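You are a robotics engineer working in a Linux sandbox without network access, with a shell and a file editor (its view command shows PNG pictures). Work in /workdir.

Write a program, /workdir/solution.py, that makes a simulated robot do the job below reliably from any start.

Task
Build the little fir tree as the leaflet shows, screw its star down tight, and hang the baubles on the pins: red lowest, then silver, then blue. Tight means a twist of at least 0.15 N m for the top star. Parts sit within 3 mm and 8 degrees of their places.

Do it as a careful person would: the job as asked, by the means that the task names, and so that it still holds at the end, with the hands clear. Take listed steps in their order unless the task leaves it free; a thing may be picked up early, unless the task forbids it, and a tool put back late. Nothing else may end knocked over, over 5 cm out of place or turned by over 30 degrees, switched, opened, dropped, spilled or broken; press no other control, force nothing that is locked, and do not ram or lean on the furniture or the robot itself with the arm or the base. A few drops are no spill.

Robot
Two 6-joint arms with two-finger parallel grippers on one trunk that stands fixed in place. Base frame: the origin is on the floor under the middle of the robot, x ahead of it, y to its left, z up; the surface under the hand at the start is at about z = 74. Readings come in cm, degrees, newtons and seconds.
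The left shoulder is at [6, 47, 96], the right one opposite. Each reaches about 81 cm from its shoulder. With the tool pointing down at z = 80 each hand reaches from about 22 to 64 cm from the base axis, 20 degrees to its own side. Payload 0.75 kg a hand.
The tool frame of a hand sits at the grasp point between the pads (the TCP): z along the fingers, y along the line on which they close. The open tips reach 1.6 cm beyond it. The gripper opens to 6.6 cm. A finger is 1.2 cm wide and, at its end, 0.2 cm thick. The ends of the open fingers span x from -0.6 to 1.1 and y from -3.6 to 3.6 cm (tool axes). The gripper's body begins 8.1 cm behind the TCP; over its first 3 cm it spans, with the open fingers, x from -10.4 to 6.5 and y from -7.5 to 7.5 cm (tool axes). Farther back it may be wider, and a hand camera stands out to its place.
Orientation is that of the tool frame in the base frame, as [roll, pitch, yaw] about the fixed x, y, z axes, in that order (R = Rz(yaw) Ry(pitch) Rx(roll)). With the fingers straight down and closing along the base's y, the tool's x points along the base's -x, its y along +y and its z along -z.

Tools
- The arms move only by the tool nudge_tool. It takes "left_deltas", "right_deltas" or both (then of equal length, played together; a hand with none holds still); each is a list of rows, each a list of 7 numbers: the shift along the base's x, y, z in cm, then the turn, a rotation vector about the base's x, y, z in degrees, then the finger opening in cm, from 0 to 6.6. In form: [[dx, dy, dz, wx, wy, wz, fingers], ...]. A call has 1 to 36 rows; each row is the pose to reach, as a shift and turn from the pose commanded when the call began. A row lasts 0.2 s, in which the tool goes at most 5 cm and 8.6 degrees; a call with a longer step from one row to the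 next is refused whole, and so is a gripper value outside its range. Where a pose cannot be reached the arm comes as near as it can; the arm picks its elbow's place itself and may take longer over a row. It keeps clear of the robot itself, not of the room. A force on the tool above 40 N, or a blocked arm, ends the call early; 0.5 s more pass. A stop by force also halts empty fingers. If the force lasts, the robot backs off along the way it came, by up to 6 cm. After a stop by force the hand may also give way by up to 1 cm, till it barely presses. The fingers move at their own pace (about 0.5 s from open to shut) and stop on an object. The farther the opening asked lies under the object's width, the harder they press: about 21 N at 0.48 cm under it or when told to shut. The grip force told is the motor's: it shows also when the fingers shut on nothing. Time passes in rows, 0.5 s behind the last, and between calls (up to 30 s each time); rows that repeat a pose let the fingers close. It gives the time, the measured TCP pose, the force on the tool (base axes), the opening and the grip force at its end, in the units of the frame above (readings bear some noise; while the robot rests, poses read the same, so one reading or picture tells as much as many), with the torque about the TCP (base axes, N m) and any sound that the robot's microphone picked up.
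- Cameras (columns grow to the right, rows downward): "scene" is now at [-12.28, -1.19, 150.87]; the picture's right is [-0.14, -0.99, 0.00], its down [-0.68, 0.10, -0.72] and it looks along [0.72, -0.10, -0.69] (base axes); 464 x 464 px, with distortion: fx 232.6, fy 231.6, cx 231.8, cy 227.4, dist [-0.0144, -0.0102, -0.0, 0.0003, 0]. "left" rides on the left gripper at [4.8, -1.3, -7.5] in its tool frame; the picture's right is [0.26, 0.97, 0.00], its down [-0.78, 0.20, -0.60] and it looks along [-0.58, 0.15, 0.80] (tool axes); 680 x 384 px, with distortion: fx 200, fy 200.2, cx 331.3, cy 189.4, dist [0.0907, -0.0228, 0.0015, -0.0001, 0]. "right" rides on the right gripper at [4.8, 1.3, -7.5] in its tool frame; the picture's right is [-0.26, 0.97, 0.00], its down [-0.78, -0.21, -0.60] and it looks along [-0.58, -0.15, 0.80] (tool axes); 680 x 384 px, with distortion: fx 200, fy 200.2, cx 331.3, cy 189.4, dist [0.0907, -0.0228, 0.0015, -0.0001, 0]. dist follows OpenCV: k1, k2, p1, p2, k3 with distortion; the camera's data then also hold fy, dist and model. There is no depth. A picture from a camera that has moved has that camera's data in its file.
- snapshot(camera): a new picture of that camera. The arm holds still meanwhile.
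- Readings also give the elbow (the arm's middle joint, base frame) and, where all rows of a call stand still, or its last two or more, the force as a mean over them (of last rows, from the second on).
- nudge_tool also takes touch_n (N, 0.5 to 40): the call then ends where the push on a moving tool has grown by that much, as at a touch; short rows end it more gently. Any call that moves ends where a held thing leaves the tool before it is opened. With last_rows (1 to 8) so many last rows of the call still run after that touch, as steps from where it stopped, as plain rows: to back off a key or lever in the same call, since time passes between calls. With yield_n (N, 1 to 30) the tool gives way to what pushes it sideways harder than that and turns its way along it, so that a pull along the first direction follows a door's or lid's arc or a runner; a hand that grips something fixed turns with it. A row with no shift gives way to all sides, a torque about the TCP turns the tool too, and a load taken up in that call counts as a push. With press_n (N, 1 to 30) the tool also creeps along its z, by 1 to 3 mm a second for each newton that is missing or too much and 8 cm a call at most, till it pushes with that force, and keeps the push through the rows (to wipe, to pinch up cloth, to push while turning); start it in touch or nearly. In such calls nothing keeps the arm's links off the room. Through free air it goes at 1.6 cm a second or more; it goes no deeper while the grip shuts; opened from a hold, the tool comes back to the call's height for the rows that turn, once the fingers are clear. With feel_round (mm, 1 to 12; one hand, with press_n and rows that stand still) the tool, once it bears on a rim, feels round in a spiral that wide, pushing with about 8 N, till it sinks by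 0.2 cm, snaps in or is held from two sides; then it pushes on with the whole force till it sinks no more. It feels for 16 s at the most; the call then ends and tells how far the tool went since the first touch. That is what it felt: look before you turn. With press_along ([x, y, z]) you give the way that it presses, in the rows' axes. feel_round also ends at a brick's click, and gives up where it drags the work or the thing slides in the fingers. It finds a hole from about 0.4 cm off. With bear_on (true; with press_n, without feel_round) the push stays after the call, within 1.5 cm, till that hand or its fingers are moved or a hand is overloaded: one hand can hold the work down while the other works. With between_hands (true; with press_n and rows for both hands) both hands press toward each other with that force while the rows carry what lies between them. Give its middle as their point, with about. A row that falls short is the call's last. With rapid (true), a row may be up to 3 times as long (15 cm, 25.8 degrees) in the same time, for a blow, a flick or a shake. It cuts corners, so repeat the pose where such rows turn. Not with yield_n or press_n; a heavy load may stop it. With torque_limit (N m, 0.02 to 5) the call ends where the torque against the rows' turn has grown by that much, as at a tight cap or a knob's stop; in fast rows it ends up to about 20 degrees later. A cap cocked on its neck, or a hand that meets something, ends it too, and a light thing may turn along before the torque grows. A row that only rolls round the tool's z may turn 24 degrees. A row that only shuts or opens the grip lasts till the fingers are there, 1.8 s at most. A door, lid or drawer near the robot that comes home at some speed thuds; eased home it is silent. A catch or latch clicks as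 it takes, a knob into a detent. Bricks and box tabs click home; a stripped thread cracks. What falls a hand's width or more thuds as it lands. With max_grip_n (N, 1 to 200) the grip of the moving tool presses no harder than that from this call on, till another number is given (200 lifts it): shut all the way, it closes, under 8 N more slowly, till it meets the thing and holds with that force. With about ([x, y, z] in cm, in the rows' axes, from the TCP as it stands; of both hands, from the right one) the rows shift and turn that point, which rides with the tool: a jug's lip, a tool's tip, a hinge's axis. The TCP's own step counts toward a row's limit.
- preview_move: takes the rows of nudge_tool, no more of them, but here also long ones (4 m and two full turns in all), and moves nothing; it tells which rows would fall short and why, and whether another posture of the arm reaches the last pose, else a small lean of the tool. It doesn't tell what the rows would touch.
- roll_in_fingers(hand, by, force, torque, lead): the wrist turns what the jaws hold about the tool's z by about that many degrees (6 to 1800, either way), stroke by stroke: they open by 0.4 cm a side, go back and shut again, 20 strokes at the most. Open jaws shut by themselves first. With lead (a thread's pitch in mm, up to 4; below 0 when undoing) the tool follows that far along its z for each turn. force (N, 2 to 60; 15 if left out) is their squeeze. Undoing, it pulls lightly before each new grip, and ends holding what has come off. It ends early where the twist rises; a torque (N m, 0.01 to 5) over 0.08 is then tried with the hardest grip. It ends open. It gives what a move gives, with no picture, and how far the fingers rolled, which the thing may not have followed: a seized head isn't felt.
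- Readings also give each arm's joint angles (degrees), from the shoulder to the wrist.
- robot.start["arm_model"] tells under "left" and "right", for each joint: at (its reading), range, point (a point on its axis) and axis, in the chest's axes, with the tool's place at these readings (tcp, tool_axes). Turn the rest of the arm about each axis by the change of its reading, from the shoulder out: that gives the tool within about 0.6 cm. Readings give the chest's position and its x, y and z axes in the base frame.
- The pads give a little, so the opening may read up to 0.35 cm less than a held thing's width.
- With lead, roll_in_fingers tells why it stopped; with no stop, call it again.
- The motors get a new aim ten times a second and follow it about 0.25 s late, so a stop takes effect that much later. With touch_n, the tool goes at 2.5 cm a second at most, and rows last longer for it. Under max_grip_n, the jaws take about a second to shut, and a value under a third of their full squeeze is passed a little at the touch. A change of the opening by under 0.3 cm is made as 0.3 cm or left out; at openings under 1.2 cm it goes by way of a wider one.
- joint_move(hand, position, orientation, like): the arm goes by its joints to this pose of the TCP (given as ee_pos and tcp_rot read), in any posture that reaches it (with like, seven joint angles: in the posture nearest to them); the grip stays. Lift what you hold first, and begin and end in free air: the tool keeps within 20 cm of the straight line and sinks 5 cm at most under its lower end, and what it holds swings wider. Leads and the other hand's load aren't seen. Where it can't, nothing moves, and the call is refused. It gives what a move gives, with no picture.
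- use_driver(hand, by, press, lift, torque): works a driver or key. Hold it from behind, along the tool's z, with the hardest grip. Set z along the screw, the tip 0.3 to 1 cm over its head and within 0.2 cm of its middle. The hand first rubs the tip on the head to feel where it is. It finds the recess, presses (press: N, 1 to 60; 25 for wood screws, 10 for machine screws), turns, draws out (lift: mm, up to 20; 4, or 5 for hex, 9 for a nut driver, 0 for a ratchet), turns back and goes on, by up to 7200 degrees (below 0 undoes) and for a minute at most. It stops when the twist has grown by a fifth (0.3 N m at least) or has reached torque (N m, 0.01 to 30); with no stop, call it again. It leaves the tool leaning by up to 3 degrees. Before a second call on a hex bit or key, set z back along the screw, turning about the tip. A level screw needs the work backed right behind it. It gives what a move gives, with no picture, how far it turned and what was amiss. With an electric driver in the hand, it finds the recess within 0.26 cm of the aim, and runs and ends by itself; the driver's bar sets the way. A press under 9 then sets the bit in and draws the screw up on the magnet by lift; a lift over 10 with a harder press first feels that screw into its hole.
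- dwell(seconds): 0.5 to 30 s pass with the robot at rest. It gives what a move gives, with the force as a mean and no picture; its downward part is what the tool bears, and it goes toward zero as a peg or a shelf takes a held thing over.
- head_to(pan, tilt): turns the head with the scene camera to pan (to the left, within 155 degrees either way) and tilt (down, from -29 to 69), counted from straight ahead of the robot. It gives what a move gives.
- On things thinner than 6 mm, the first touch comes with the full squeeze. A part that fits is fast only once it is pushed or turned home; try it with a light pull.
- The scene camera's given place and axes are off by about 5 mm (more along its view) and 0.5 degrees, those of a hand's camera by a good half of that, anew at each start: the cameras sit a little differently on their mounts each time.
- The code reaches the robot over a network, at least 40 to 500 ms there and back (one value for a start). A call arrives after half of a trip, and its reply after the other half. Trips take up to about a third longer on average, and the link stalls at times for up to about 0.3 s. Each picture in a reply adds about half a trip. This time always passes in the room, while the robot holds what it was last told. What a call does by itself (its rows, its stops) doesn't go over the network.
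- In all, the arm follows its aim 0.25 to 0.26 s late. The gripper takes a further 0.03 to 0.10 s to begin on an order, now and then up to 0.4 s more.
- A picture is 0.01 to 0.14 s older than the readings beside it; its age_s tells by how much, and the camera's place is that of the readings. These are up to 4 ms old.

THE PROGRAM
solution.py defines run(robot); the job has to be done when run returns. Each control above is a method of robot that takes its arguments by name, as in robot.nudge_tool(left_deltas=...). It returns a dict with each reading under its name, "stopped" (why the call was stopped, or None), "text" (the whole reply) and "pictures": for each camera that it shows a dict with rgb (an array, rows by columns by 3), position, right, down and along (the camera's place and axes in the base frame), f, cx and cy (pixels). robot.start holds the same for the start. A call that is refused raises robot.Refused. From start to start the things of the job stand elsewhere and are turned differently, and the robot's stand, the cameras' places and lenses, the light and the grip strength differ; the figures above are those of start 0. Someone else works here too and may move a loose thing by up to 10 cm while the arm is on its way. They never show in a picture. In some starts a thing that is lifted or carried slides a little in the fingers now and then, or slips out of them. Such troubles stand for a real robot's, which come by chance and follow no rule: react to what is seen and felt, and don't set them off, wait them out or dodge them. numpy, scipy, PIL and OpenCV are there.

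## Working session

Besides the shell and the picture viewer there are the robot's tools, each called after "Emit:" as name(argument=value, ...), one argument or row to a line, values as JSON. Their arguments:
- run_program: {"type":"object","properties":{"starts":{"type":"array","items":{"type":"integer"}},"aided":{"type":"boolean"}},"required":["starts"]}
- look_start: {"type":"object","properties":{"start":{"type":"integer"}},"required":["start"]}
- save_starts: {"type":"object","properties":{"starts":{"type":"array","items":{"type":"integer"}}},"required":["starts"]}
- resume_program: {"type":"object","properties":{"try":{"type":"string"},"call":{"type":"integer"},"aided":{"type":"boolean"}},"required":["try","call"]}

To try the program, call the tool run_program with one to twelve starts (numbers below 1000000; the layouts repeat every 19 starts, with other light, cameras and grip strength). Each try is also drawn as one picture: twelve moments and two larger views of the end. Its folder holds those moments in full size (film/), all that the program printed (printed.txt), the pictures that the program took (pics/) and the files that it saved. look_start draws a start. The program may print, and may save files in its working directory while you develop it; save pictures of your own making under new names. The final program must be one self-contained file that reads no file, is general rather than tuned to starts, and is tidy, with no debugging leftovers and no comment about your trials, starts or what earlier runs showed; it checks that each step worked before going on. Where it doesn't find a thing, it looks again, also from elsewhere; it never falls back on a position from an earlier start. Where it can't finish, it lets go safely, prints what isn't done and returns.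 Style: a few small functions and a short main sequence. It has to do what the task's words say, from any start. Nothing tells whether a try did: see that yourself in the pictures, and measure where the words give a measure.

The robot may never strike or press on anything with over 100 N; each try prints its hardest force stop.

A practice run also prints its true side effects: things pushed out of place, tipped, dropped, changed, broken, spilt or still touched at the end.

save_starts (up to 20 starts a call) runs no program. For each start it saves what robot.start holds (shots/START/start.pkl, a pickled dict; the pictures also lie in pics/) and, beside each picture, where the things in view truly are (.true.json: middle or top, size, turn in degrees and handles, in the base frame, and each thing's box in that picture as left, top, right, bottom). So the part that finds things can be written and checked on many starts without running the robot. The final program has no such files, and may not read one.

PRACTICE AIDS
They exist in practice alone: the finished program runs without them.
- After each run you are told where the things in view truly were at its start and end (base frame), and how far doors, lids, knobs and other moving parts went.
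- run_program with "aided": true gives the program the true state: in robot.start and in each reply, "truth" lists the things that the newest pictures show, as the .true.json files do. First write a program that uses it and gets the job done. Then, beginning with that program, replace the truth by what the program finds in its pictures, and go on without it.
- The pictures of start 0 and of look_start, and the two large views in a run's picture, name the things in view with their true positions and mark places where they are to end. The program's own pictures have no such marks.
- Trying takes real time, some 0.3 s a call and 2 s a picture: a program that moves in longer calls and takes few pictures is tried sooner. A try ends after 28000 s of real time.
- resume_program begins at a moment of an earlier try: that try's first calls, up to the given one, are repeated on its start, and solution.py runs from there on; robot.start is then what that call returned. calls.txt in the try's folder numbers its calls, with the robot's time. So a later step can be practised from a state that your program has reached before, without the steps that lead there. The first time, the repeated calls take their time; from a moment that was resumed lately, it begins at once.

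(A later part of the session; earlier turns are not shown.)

View /workdir/w/a.png

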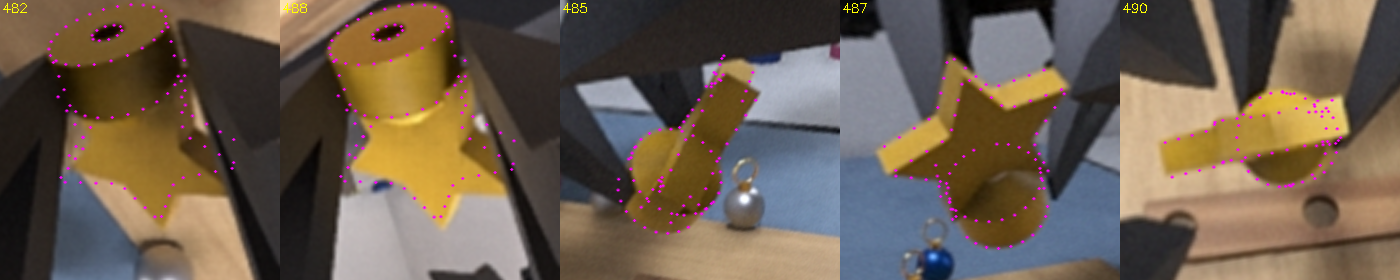

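```bash
cd /workdir; wc -l w/src/*.py w/*.py
```

```text
   288 w/src/10_core.py
    65 w/src/15_room.py
   181 w/src/20_view.py
   136 w/src/30_shapes.py
   131 w/src/40_kinds.py
   116 w/src/45_find.py
   119 w/src/50_world.py
   251 w/src/60_plans.py
   306 w/src/70_moves.py
   157 w/src/80_job.py
    67 w/ba.py
    18 w/c1.py
    38 w/c2.py
    12 w/c3.py
    45 w/c4.py
     5 w/cal.py
    12 w/db.py
    49 w/design.py
    57 w/dev.py
    25 w/e1.py
    68 w/e2.py
    39 w/e3.py
    43 w/fitm.py
    30 w/fitm2.py
    19 w/fitpar.py
    40 w/k1.py
    16 w/k2.py
    10 w/k3.py
    16 w/k4.py
    62 w/lib0.py
    90 w/log.py
    11 w/mkcal.py
    20 w/mkdev.py
    22 w/models0.py
    15 w/sheet.py
    36 w/sim.py
    35 w/t.py
    15 w/t2.py
     8 w/t3.py
    10 w/t4.py
    11 w/t5.py
    11 w/t6.py
    12 w/t7.py
    10 w/t8.py
     9 w/t9.py
     9 w/tiles.py
     9 w/truth.py
    38 w/x1.py
    49 w/x2.py
  2841 total
```

```bash
cd /workdir; cat w/src/10_core.py w/src/15_room.py
```

```text
"""Builds the fir tree, screws its star down and hangs the baubles.

The arms first calibrate themselves from their own pictures. From then on all
poses are true ones: 4x4 matrices in the base frame, in cm and degrees.
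"""
import contextlib
import copy
import itertools
import warnings
from dataclasses import dataclass

import cv2
import numpy as np
from scipy.spatial import ConvexHull
from scipy.spatial.distance import cdist
from scipy.spatial.transform import Rotation

X, Y, Z = np.eye(3)
OPEN = 6.6
RANDOM = np.random.default_rng(0)


class Trouble(Exception):
    """A step did not work."""


# ---------------------------------------------------------------- geometry

def unit(v):
    return v / (np.linalg.norm(v, axis=-1, keepdims=True) + 1e-12)


def length(v):
    return np.linalg.norm(v, axis=-1)


def angle(a, b):
    return np.degrees(np.arccos(np.clip((unit(a) * unit(b)).sum(-1), -1, 1)))


def heading(v):
    return np.degrees(np.arctan2(v[..., 1], v[..., 0]))


def wrap(degrees, period=360):
    return (degrees + period / 2) % period - period / 2


def shift(v):
    pose = np.zeros(np.shape(v)[:-1] + (4, 4)) + np.eye(4)
    pose[..., :3, 3] = v
    return pose


def turn(vector):
    """The pose that turns by a rotation vector."""
    pose = shift(np.zeros(np.shape(vector)))
    matrix = Rotation.from_rotvec(np.reshape(vector, (-1, 3)), degrees=True).as_matrix()
    pose[..., :3, :3] = matrix.reshape(pose.shape[:-2] + (3, 3))
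    return pose


def spin(axis, degrees):
    """The pose that turns about the x (0), y (1) or z (2) axis."""
    radians = np.radians(degrees)
    pose = np.zeros(np.shape(degrees) + (4, 4)) + np.eye(4)
    i, j = (axis + 1) % 3, (axis + 2) % 3
    pose[..., i, i] = pose[..., j, j] = np.cos(radians)
    pose[..., j, i], pose[..., i, j] = np.sin(radians), -np.sin(radians)
    return pose


def place(pose):
    return pose[..., :3, 3]


def rotation_of(pose):
    return Rotation.from_matrix(pose[..., :3, :3]).as_rotvec(degrees=True)


def inverse(pose):
    back = np.zeros_like(pose) + np.eye(4)
    back[..., :3, :3] = np.swapaxes(pose[..., :3, :3], -1, -2)
    back[..., :3, 3] = -np.einsum('...ij,...i->...j', pose[..., :3, :3], place(pose))
    return back


def carry(pose, points):
    return points @ np.swapaxes(pose[..., :3, :3], -1, -2) + place(pose)[..., None, :]


def moved(pose, by):
    """The pose shifted by by[:3] and turned about its own origin by by[3:]."""
    by = np.asarray(by, float)
    return shift(place(pose) + by[..., :3]) @ turn(by[..., 3:]) @ shift(-place(pose)) @ pose


def difference(pose, origin):
    """What `moved` needs to take origin to pose."""
    return np.r_[place(pose) - place(origin), rotation_of(pose @ inverse(origin))]


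def pointing(towards, pitch, roll=0.0):
    """A tool heading `towards`, `pitch` below level, with its camera on the near side."""
    return spin(2, towards) @ spin(1, 90.0 + np.asarray(pitch)) @ spin(2, roll)


def upright(position, yaw=0.0):
    return shift(position) @ spin(2, yaw)


def between(a, b, spacing):
    count = max(1, int(round(length(np.subtract(b, a)) / spacing)))
    return a + np.outer((np.arange(count) + 0.5) / count, np.subtract(b, a))


def circle(radius, z, count=24):
    a = np.linspace(0, 2 * np.pi, count, endpoint=False)
    return np.c_[radius * np.cos(a), radius * np.sin(a), np.full(count, float(z))]


def with_radius(points, radius):
    return np.concatenate([points, np.broadcast_to(radius, points.shape[:-1])[..., None]], -1)


def grid(*axes):
    return np.stack(np.meshgrid(*axes, indexing='ij'), -1).reshape(-1, len(axes))


# -------------------------------------------------------------------- arms

class Arm:
    """One arm. Joint vectors are motor readings; `offsets` make them true angles."""

    UPPER, FORE, HAND, BEND = 30.59, 30.0, 19.97, 11.31
    LOW = np.array([-170, -60, 24, -160, 14, -168])
    HIGH = np.array([170, 66, 172, 160, 120, 168])

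    def __init__(self, robot, side):
        self.robot, self.side, self.partner = robot, side, None
        self.sign = 1 if side == 'left' else -1
        waist = robot.start['arm_model'][side]['point'][1]
        self.shoulder = np.add(waist, robot.start['chest position'])
        self.offsets, self.level, self.gains = np.zeros(6), np.eye(4), np.ones(3, np.float32)
        self.take(robot.start)
        self.anchor()
        self.opening = OPEN
        self.rest = shift([26, 36 * self.sign, 108]) @ pointing(-20 * self.sign, 85)
        self.given_mount = inverse(self.reading) @ camera_pose(robot.start['pictures'][side])
        self.mount = self.given_mount

    def forward(self, q):
        q = np.moveaxis(np.asarray(q, float), -1, 0)
        elbow = shift(self.shoulder) @ spin(2, -self.sign * q[0]) @ spin(1, q[1] + self.BEND) @ shift(self.UPPER * Z)
        wrist = elbow @ spin(1, q[2] - self.BEND) @ shift(self.FORE * Z) @ spin(2, -self.sign * q[3])
        return wrist @ spin(1, q[4]) @ spin(2, -self.sign * q[5]) @ shift(self.HAND * Z)

    def backward(self, pose):
        wrist = place(pose) - self.HAND * pose[..., :3, 2] - self.shoulder
        span, waist = length(wrist), heading(wrist)
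        a, b = self.UPPER, self.FORE
        elbow = np.degrees(np.arccos(np.clip((span ** 2 - a * a - b * b) / (2 * a * b), -1, 1)))
        lift = np.degrees(np.arccos(np.clip((span ** 2 + a * a - b * b) / (2 * a * span), -1, 1)))
        lean = angle(wrist, Z) - lift
        m = spin(1, -lean - elbow) @ spin(2, -waist) @ pose
        twist, roll = heading(m[..., :3, 2]), heading(m[..., 2, :3] * [-1, 1, 1])
        return np.stack([-self.sign * waist, lean - self.BEND, elbow + self.BEND,
                         -self.sign * twist, angle(m[..., :3, 2], Z), -self.sign * roll], -1)

    def pose_at(self, q):
        return self.level @ self.forward(q + self.offsets)

    def solve(self, pose):
        return self.backward(inverse(self.level) @ pose) - self.offsets

    def slack(self, pose):
        """Degrees left to the nearest joint limit; negative where out of reach."""
        q = self.solve(pose)
        return np.minimum(q - self.LOW, self.HIGH - q).min(-1)

    def links(self, poses):
        """Balls that cover the forearm and the outer half of the upper arm."""
        q = self.solve(poses)
        elbow = place(shift(self.shoulder) @ spin(2, -self.sign * q[..., 0]) @ spin(1, q[..., 1] + self.BEND) @ shift(self.UPPER * Z))
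        wrist = place(poses) - self.HAND * poses[..., :3, 2]
        points = [elbow + t * (wrist - elbow) for t in np.linspace(0, 1, 7)] + [elbow + t * (self.shoulder - elbow) for t in (0.2, 0.4)]
        return with_radius(np.stack(points, -2), 4.0)

    def bearing(self, point):
        return heading(point - self.shoulder)

    @property
    def pose(self):
        return self.pose_at(self.joints)

    def take(self, reply):
        side = self.side
        self.reading = shift(reply[side + '_ee_pos'])
        self.reading[:3, :3] = Rotation.from_euler('xyz', reply[side + '_tcp_rot'], degrees=True).as_matrix()
        self.joints = self.backward(self.reading)
        self.force = np.array(reply[side + '_force'])
        self.torque = np.array(reply[side + '_torque'])
        self.width = reply[side + '_grip_width']

    def command(self, q, travel):
        """The joint aim that makes up for sag, and for friction against `travel`."""
        reach = length((place(self.forward(q) @ shift(-self.HAND * Z)) - self.shoulder)[:2])
        sag = np.array([0, 0.026 * reach, 0.35, 0, 0.05, 0])
        friction = np.array([0.14, 0.0175 * reach, 0.3, 0.18, 0.24, 0.12])
        return q - sag + friction * np.clip(travel / 0.1, -1, 1)

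    def aims(self, path):
        """The poses to command, one a row, along a list of joint vectors."""
        aims, last, travel = [self.aim], self.joints, np.zeros(6)
        for q in path:
            if np.any(q != last):
                travel = q - last
            by = difference(self.forward(self.command(q, travel)), aims[-1])
            count = int(max(length(by[:3]) / 4.7, length(by[3:]) / 8.2)) + 1
            aims += [moved(aims[-1], by * (k + 1) / count) for k in range(count)]
            last = q
        return aims[1:]

    def follow(self, path, **options):
        """Runs along a list of joint vectors."""
        aims = self.aims(path)
        for first in range(0, len(aims), 36):
            piece = aims[first:first + 36]
            rows = [[*difference(aim, self.aim).tolist(), self.opening] for aim in piece]
            reply = self.robot.nudge_tool(**{self.side + '_deltas': rows}, **options)
            self.take(reply)
            self.aim, self.goal = piece[-1], path[-1]
            if reply['stopped'] or f'{self.side} hand out of reach' in reply['text']:
                for arm in (self, self.partner):
                    arm.take(reply)
                    arm.anchor()
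                raise Trouble(f"the {self.side} arm stopped: {reply['stopped'] or 'out of reach'}")

    def anchor(self):
        """Takes the measured pose for the commanded one, which is only roughly known after a stop."""
        self.aim, self.goal, self.exact = self.reading, self.joints, False

    def joint_path(self, q, detour=0.0, count=1):
        """Evenly timed joint vectors that lead to q, bulging out by `detour` on the way."""
        t = np.linspace(0, 1, 41)[:, None]
        way = self.goal + t * (q - self.goal) + (1 - (2 * t - 1) ** 4) * detour
        poses = self.forward(way)
        rows = np.maximum(length(np.diff(place(poses), axis=0)) / 3.0,
                          length(rotation_of(poses[1:] @ inverse(poses[:-1]))) / 5.5)
        clock = np.r_[0, np.cumsum(rows + 1e-6)]
        ticks = np.linspace(0, clock[-1], max(count, int(np.ceil(clock[-1]))) + 1)[1:]
        return np.array([np.interp(ticks, clock, joint) for joint in way.T]).T

    def line_path(self, poses, step=2.0):
        path, start = [], self.pose_at(self.goal)
        for pose in poses:
            by = difference(pose, start)
            count = max(1, int(np.ceil(max(length(by[:3]) / step, length(by[3:]) / min(5.5, 4 * step)))))
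            path += [self.solve(moved(start, by * (k + 1) / count)) for k in range(count)]
            start = pose
        return path

    def line(self, *poses, step=2.0, **options):
        self.follow(self.line_path(poses, step), **options)

    def jump(self, pose):
        """Goes there by the robot's own joint move, which also fixes the commanded pose."""
        q = self.solve(pose)
        aim = self.forward(self.command(q, np.zeros(6)))
        euler = Rotation.from_matrix(aim[:3, :3]).as_euler('xyz', degrees=True)
        self.take(self.robot.joint_move(hand=self.side, position=place(aim).tolist(),
                                        orientation=euler.tolist(), like=np.insert(q, 2, 0).tolist()))
        self.aim, self.goal, self.exact = aim, q, True

    def grip(self, opening, **options):
        self.opening = float(np.clip(opening, 0, OPEN))
        rows = [[0.0] * 6 + [self.opening]] * 2
        self.take(self.robot.nudge_tool(**{self.side + '_deltas': rows}, **options))

    def look(self):
        return View(self.robot.snapshot(camera=self.side)['pictures'][self.side], self)


def camera_pose(picture):
    axes = np.array([picture['right'], picture['down'], picture['along']]).T
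    pose = shift(picture['position'])
    pose[:3, :3] = Rotation.from_matrix(axes).as_matrix()
    return pose


# ------------------------------------------------------------------ solids

class Hull:
    """A convex solid."""

    def __init__(self, corners):
        self.hull = ConvexHull(corners)
        self.planes = np.unique(self.hull.equations.round(3), axis=0).astype(np.float32)

    def gap(self, points):
        flat = np.float32(points).reshape(-1, 3)
        return (self.planes[:, :3] @ flat.T + self.planes[:, 3:]).max(0).reshape(points.shape[:-1])

    def crossed(self, eye, rays, margin):
        """Which rays from the eye pass through it."""
        rates = rays @ self.planes[:, :3].T
        ranges = (margin - self.planes[:, :3] @ eye - self.planes[:, 3]) / (rates + 1e-9)
        return np.where(rates < 0, ranges, 0).max(-1) < np.where(rates >= 0, ranges, np.inf).min(-1)

    def wire(self, spacing):
        """Its corners, and points along its edges."""
        hull, points = self.hull, [self.hull.points[self.hull.vertices]]
        for face, others in enumerate(hull.neighbors):
            for corner, other in enumerate(others):
                if other > face and angle(hull.equations[face, :3], hull.equations[other, :3]) > 25:
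                    points.append(between(*hull.points[np.delete(hull.simplices[face], corner)], spacing))
        return np.concatenate(points)


def block(xs, ys, zs, pose=np.eye(4)):
    return Hull(carry(pose, grid(xs, ys, zs)))


FINGER = Hull(np.r_[grid([-0.15, 0.8], [0, 0.2], [1.6]), grid([-2, 2.05], [0.25, 2.15], [-3]),
                    grid([-2.8, 2.7], [0.35, 2.7], [-5]), grid([-2.2, 2.2], [0.2, 3.3], [-8.1])])
BODY = [block([-3.7, 3.1], [-7.5, 7.5], [-10, -7.2]),
        Hull(np.r_[grid([-10.4], [-2.3, 2.3], [-9.6]), grid([-11.6, 1.2], [-2.4, 2.4], [-13.3, -12])]),
        block([3, 6.5], [-2.5, 2.5], [-9, -6.5]),
        block([-4, 3], [-3, 3], [-23, -10])]
FINGER_WIRE = np.r_[FINGER.wire(2.5), [point for point in FINGER.wire(0.5) if point[2] > -1.5]]
BODY_WIRE = np.concatenate([hull.wire(4.0) for hull in BODY])


def hand_points(opening):
    finger = FINGER_WIRE + opening / 2 * Y
    return np.r_[finger, finger * [1, -1, 1], BODY_WIRE]


def hand_gap(poses, opening, balls):
    """How far a hand at each of these poses stays from the balls (x, y, z, radius)."""
    local = carry(inverse(poses), balls[..., :3])
    local[..., 1] = np.abs(local[..., 1])
    gaps = [hull.gap(local) for hull in BODY] + [FINGER.gap(local - opening / 2 * Y)]
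    return (np.min(gaps, 0) - balls[..., 3]).min(-1, initial=99)


def ball_gap(balls, others):
    spans = cdist(balls[..., :3].reshape(-1, 3), others[:, :3]) - others[:, 3]
    return (spans.min(-1, initial=99).reshape(balls.shape[:-1]) - balls[..., 3]).min(-1)


def carry_balls(poses, balls):
    return with_radius(carry(poses, balls[:, :3]), balls[:, 3])
```

```bash
cd /workdir; cat w/src/20_view.py w/src/30_shapes.py
```

```text
# ---------------------------------------------------------------- pictures

class Map:
    """An image, kept in whole numbers to save memory."""

    def __init__(self, image, kind=np.uint8, scale=1):
        self.image, self.scale = image if scale == 1 else kind(image * scale + 0.5), np.float32(scale)

    def at(self, pixels):
        """Its values at these pixels; 0 outside it."""
        flat = np.float32(pixels).reshape(-1, 2)
        values = cv2.remap(self.image, np.resize(flat, (len(flat) // 512 + 1, 512, 2)), None, cv2.INTER_LINEAR)
        channels = self.image.shape[2:]
        return values.reshape((-1,) + channels)[:len(flat)].reshape(pixels.shape[:-1] + channels) / self.scale


class View:
    """A picture and where it was taken from; `arm` is given for a hand camera."""

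    def __init__(self, picture, arm=None):
        self.arm, self.rgb, self.maps = arm, np.asarray(picture['rgb'], np.uint8), {}
        self.focal = np.array([picture['f'], picture['fy']])
        self.centre = np.array([picture['cx'], picture['cy']])
        self.distortion = np.array(picture['dist'], float)
        self.pose = camera_pose(picture)
        if arm:
            self.joints = arm.backward(self.pose @ inverse(arm.given_mount))
            self.locate()
            self.hands = [(arm.mount, arm.width, []), (inverse(arm.partner.pose) @ self.pose, arm.partner.width, BODY)]
        else:
            self.maps['clear'] = np.ones(self.rgb.shape[:2], np.uint8)

    def locate(self):
        self.pose = self.arm.pose_at(self.joints) @ self.arm.mount

    def within(self, frame):
        """The same picture, with its pose counted from that frame."""
        twin = copy.copy(self)
        twin.pose = inverse(frame) @ self.pose
        return twin

    def without(self, balls):
        """The same picture, with what lies behind these balls masked."""
        twin = copy.copy(self)
        twin.maps = {'clear': self.clear.copy()}
        for ball_, pixel in zip(balls, self.project(balls[:, :3])):
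            radius = 1.3 * self.focal[0] * ball_[3] / length(ball_[:3] - self.eye)
            cv2.circle(twin.clear, pixel.astype(int).tolist(), int(min(radius, 150)), 0, -1)
        return twin

    @property
    def eye(self):
        return place(self.pose)

    def project(self, points):
        local = (points - self.eye) @ self.pose[:3, :3]
        flat = local[..., :2] / np.maximum(local[..., 2:], 1e-3)
        r2 = (flat ** 2).sum(-1, keepdims=True)
        k1, k2, p1, p2, k3 = self.distortion
        inner = np.minimum(r2, 3.2)
        pixels = flat * (1 + inner * (k1 + inner * (k2 + inner * k3)) + 2 * (flat @ [p2, p1])[..., None]) + r2 * [p2, p1]
        return np.where(r2 < 3.2, pixels * self.focal + self.centre, -1000.0)

    def rays(self, pixels):
        """Directions of pixels in the camera's own frame."""
        flat = cv2.undistortPoints(((pixels - self.centre) / self.focal)[:, None], np.eye(3), self.distortion)
        return unit(np.c_[flat[:, 0], np.ones(len(pixels))])

    @property
    def clear(self):
        """1 where the hands don't hide the view."""
        if 'clear' not in self.maps:
            height, width = self.rgb.shape[:2]
            rays = self.rays(grid(np.arange(0, height, 4) + 1.5, np.arange(0, width, 4) + 1.5)[:, ::-1])
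            hidden = False
            for lens, opening, body in self.hands:
                eye, ways = place(lens), rays @ lens[:3, :3].T
                for side in ([1, 1, 1], [1, -1, 1]):
                    hidden = hidden | FINGER.crossed(eye * side - opening / 2 * Y, ways * side, margin=0.12)
                for hull in body:
                    hidden = hidden | hull.crossed(eye, ways, margin=0.3)
            self.maps['clear'] = cv2.resize(np.uint8(~hidden).reshape(-1, (width + 3) // 4), (width, height))
        return self.maps['clear']

    def sees(self, points):
        return Map(self.clear).at(self.project(points)) > 0

    @property
    def smooth(self):
        gains = self.arm.gains if self.arm else 1
        return np.minimum(cv2.GaussianBlur(np.float32(self.rgb), (0, 0), 0.6) * gains, 255)

    @property
    def colours(self):
        """The smoothed picture, with a fourth channel that is 1 where the fingers don't hide it."""
        if 'colours' not in self.maps:
            self.maps['colours'] = Map(np.dstack([self.smooth, self.clear]), np.uint16, 250)
        return self.maps['colours']

    @property
    def stains(self):
        """From 0 to 1: thin gold, dark spots and plain gold; the fourth channel marks clear pixels."""
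        if 'stains' not in self.maps:
            logs = np.log(self.smooth + 8)
            yellow, dark = logs[..., 1] - logs[..., 2], -logs[..., 0]
            wire = cv2.morphologyEx(yellow, cv2.MORPH_TOPHAT, np.ones((9, 9))) / 0.16 - 0.25
            hole = cv2.morphologyEx(dark, cv2.MORPH_TOPHAT, np.ones((35, 35))) / 0.4 - 0.3
            stains = np.dstack([wire, hole, yellow / 0.3 - 1.3]).clip(0, 1)
            self.maps['stains'] = Map(np.dstack([cv2.GaussianBlur(stains, (0, 0), 0.8), self.clear]), np.uint8, 250)
        return self.maps['stains']

    def edge_map(self, blur):
        """Edge strength as 1 plus a vector at twice the edge normal's angle; the third channel marks clear pixels."""
        if blur not in self.maps:
            rgb = cv2.GaussianBlur(np.float32(self.rgb), (0, 0), 0.8)
            level = cv2.blur(rgb.mean(2), (5, 5)) + 25
            dx, dy = (cv2.Sobel(rgb, -1, k, 1 - k) / 8 for k in (1, 0))
            xx, xy, yy = ((a * b).sum(2) for a, b in ((dx, dx), (dx, dy), (dy, dy)))
            field = np.dstack([xx - yy, 2 * xy]) * (self.clear / (xx + yy + (0.05 * level) ** 2))[..., None]
            self.maps[blur] = Map(np.dstack([1 + (cv2.GaussianBlur(field, (0, 0), blur) if blur else field), self.clear]), np.uint8, 125)
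        return self.maps[blur]


# ------------------------------------------------------------- calibration

def match_features(views):
    """Pairs of sightings of one spot: two view numbers and two rays each."""
    sift = cv2.SIFT_create(1500, contrastThreshold=0.01, enable_precise_upscale=True)
    found = []
    for view in views:
        grey = cv2.cvtColor(view.rgb, cv2.COLOR_RGB2GRAY)
        spots, codes = sift.detectAndCompute(grey, view.clear.astype(np.uint8))
        codes = np.sqrt(codes / codes.sum(1, keepdims=True))
        found.append((view.rays(np.array([spot.pt for spot in spots])), codes))
    pairs = []
    for i, j in itertools.combinations(range(len(views)), 2):
        (rays_i, codes_i), (rays_j, codes_j) = found[i], found[j]
        gap = 1 - codes_i @ codes_j.T
        best, two = gap.argmin(1), np.partition(gap, 1, axis=1)[:, :2]
        keep = (two[:, 0] < 0.6 * two[:, 1]) & (gap.argmin(0)[best] == np.arange(len(best)))
        if keep.sum() >= 8:
            pairs.append(np.c_[np.tile([i, j], (keep.sum(), 1)), rays_i[keep], rays_j[best[keep]]])
    return np.concatenate(pairs)


def sight_lines(views, pairs):
    poses = np.array([view.pose for view in views])
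    first, second = poses[pairs[:, 0].astype(int)], poses[pairs[:, 1].astype(int)]
    return (place(first), np.einsum('nij,nj->ni', first[:, :3, :3], pairs[:, 2:5]),
            place(second), np.einsum('nij,nj->ni', second[:, :3, :3], pairs[:, 5:8]))


def miss(views, pairs):
    """By how many degrees each pair's lines of sight miss one another."""
    eye_a, a, eye_b, b = sight_lines(views, pairs)
    across_a, across_b = np.cross(eye_b - eye_a, a), np.cross(eye_b - eye_a, b)
    return np.degrees((across_a * b).sum(1) / np.hypot(length(across_a), length(across_b)))


def calibrate(arms, views):
    """Finds the joint offsets and camera mounts that make the pictures agree."""
    pairs = match_features(views)
    spread = np.tile([1.5, 0.7, 0.7, 3, 3, 3] + [0.3] * 6, 2)

    def apply(x):
        for arm, values in zip(arms, x.reshape(2, 12)):
            arm.offsets, arm.mount = values[:6], moved(arm.given_mount, values[6:])
        for view in views:
            view.locate()
        return miss(views, pairs)

    x = np.zeros(24)
    for scale in np.geomspace(3, 0.1, 10).tolist() + [0.1] * 6:
        errors = apply(x)
        slopes = np.array([(apply(x + step) - errors) / 0.01 for step in 0.01 * np.eye(24)]).T
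        weights = 1 / (1 + (errors / scale) ** 2) ** 2 / 0.3 ** 2
        x = x - np.linalg.solve(slopes.T @ (slopes * weights[:, None]) + np.diag(spread ** -2),
                                slopes.T @ (weights * errors) + x / spread ** 2)
    return pairs[np.abs(apply(x)) < 0.2]


# ------------------------------------------------------------------ shapes
# A shape is a list of edge samples. A row holds a point, the edge's direction, the
# normals of the two faces that meet there, a radius (for round bodies) and a weight.

def edges(points, directions, face=0.0, other=0.0, radius=0.0, weight=1.0):
    rows = np.zeros((len(points), 14))
    rows[:, 0:3], rows[:, 3:6], rows[:, 6:9], rows[:, 9:12] = points, unit(directions), face, other
    rows[:, 12], rows[:, 13] = radius, weight
    return rows


def rod(a, b, radius, spacing=0.3):
    points = between(a, b, spacing)
    return np.concatenate([edges(points, np.subtract(b, a), radius=r) for r in (radius, -radius)])


def ball(radius, count=40):
    return edges(np.zeros((count, 3)), directions(count), radius=radius)


def directions(count):
    """Evenly spread unit vectors."""
    k = np.arange(count)
    z = 1 - (2 * k + 1) / count
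    return np.c_[np.sqrt(1 - z * z) * np.cos(2.39996 * k), np.sqrt(1 - z * z) * np.sin(2.39996 * k), z]


def rim(radius, z, rise, other_rise, count=20, weight=1.0):
    """A circular edge between two faces whose normals rise by so many degrees."""
    out = circle(1, 0, count)
    faces = [out * np.cos(a) + Z * np.sin(a) for a in np.radians([rise, other_rise])]
    return edges(circle(radius, z, count), np.cross(Z, out), *faces, weight=weight)


def contour(corners, z, up, spacing, walls=True, weight=1.0):
    """The edges of a level face, given anticlockwise; `up` is 1 or -1."""
    corners = np.c_[corners, np.full(len(corners), z)]
    sides = zip(corners, np.roll(corners, -1, 0))
    return np.concatenate([edges(between(a, b, spacing), b - a, up * Z, unit(np.cross(b - a, Z)) if walls else up * Z,
                                 weight=weight) for a, b in sides])


def slab(corners, low, high, spacing):
    return np.r_[contour(corners, high, 1, spacing), contour(corners, low, -1, spacing)]


def posed(shape, pose):
    vectors = shape[:, 3:12].reshape(-1, 3) @ pose[:3, :3].T
    return np.c_[carry(pose, shape[:, :3]), vectors.reshape(-1, 9), shape[:, 12:]]


def mirrored(half):
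    """A full outline from its first quarter."""
    right = np.r_[np.array(half) * [1, -1], np.array(half)[::-1]]
    return np.r_[right, -right]


def outline(shape, poses, eye):
    """Where the edges show from `eye`: points, directions across and along them, and weights."""
    sight = unit(carry(inverse(poses), eye[None]) - shape[:, :3])
    facing = np.maximum((sight * shape[:, 6:9]).sum(-1), (sight * shape[:, 9:12]).sum(-1))
    weights = shape[:, 13] * ((facing > 0.05) | (shape[:, 12] != 0))
    across = unit(np.cross(shape[:, 3:6], sight))
    axes = np.swapaxes(poses[..., :3, :3], -1, -2)
    points = carry(poses, shape[:, :3] + shape[:, 12:13] * across)
    return points, across @ axes, np.cross(sight, across) @ axes, weights


def evidence(shape, poses, views, blur=0):
    """How well the pictures show the shape at each pose (up to 1), and how many views of it that rests on."""
    total, count = 0.0, 0.0
    for view in views:
        points, _, along, weights = outline(shape, poses, view.eye)
        pixels = view.project(points)
        run = unit(view.project(points + 0.05 * along) - pixels)
        found = view.edge_map(blur).at(pixels) - np.float32([1, 1, 0])
        weights = weights * found[..., 2] * np.minimum(1, 20 / length(points - view.eye)) ** 2
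        match = found[..., 0] * (run[..., 1] ** 2 - run[..., 0] ** 2) - found[..., 1] * 2 * run[..., 0] * run[..., 1]
        total, count = total + (weights * match).sum(-1), count + weights.sum(-1)
    whole = 0.6 * shape[:, 13].sum()
    return total / (count + 0.4 * whole), count / whole


def marks(points, stain, normal=0.0):
    """Points that show a stain, on a face with this normal or from all sides."""
    return np.c_[points, np.broadcast_to(normal, np.shape(points)), np.tile(np.eye(3)[stain], (len(points), 1))]


def staining(spots, poses, views):
    """How much of the marks the pictures show at each pose, from 0 to 1."""
    total, count = 0.0, 0.0
    for view in views:
        points = carry(poses, spots[:, :3])
        facing = (unit(carry(inverse(poses), view.eye[None]) - spots[:, :3]) * spots[:, 3:6]).sum(-1)
        found = view.stains.at(view.project(points))
        weights = np.where(spots[:, 3:6].any(1), facing > 0.25, 1) * found[..., 3] * np.minimum(1, 20 / length(points - view.eye)) ** 2
        total, count = total + (weights * (found[..., :3] * spots[:, 6:]).sum(-1)).mean(-1), count + weights.mean(-1)
    return (total + 0.05) / (count + 0.1)


def edge_offsets(shape, pose, view, reach):
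    """For each edge in sight: its point, the way across it, how far that way it is seen, and a weight."""
    points, across, along, weights = outline(shape, pose, view.eye)
    pixel = length(points - view.eye) / view.focal[0]
    steps = np.maximum(reach, 1.8 * pixel)[:, None] * np.linspace(-1.5, 1.5, 25)
    probes = points[:, None] + steps[..., None] * across[:, None]
    colours = view.colours.at(view.project(probes + np.multiply.outer([-1, 0, 1], pixel[:, None] * along)[:, :, None])).mean(0)
    slope = length(colours[:, 2:, :3] - colours[:, :-2, :3]) * (colours[:, 2:, 3] * colours[:, :-2, 3] > 0.99)
    slope *= (pixel / (steps[:, 2] - steps[:, 0]))[:, None] / (colours[:, 10:15, :3].mean((1, 2))[:, None] + 25)
    inner = slope[:, 1:-1]
    peaks = (inner > slope[:, :-2]) & (inner >= slope[:, 2:]) & (slope[:, :-2] * slope[:, 2:] > 0)
    merit = peaks * inner / (inner + 0.06) * np.exp(-np.linspace(-1.25, 1.25, 21) ** 2)
    row, best = np.arange(len(points)), merit.argmax(1)
    before, top, after = (slope[row, best + k] for k in range(3))
    fine = 0.5 * (after - before) / np.maximum(2 * top - before - after, 1e-6)
    offsets = steps[row, best + 2] + fine * (steps[:, 1] - steps[:, 0])
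    weights = weights * merit[row, best] ** 2 / pixel ** 2
    keep = weights > 0
    return points[keep], across[keep], offsets[keep], weights[keep]


def fit(shape, pose, views, spread=(1, 1, 1, 30, 30, 30), reach=0.5, rounds=10):
    """Moves the pose until the shape's edges lie on those in the pictures, within about `spread` of the guess."""
    guess, stiffness = pose, np.asarray(spread, float) ** -2.0
    for tolerance in np.geomspace(reach, 0.08, rounds):
        points, across, offsets, weights = map(np.concatenate, zip(*[edge_offsets(shape, pose, view, tolerance) for view in views]))
        slopes = np.c_[across, np.radians(np.cross(points - place(pose), across))]
        strain, step = difference(pose, guess), np.zeros(6)
        for scale in (1.0, 0.5, 0.35):
            trust = 0.2 * weights / (1 + ((offsets - slopes @ step) / (scale * tolerance)) ** 2)
            step = np.linalg.solve(slopes.T @ (slopes * trust[:, None]) + np.diag(stiffness),
                                   slopes.T @ (trust * offsets) - stiffness * strain)
        pose = moved(pose, step)
    return pose
```

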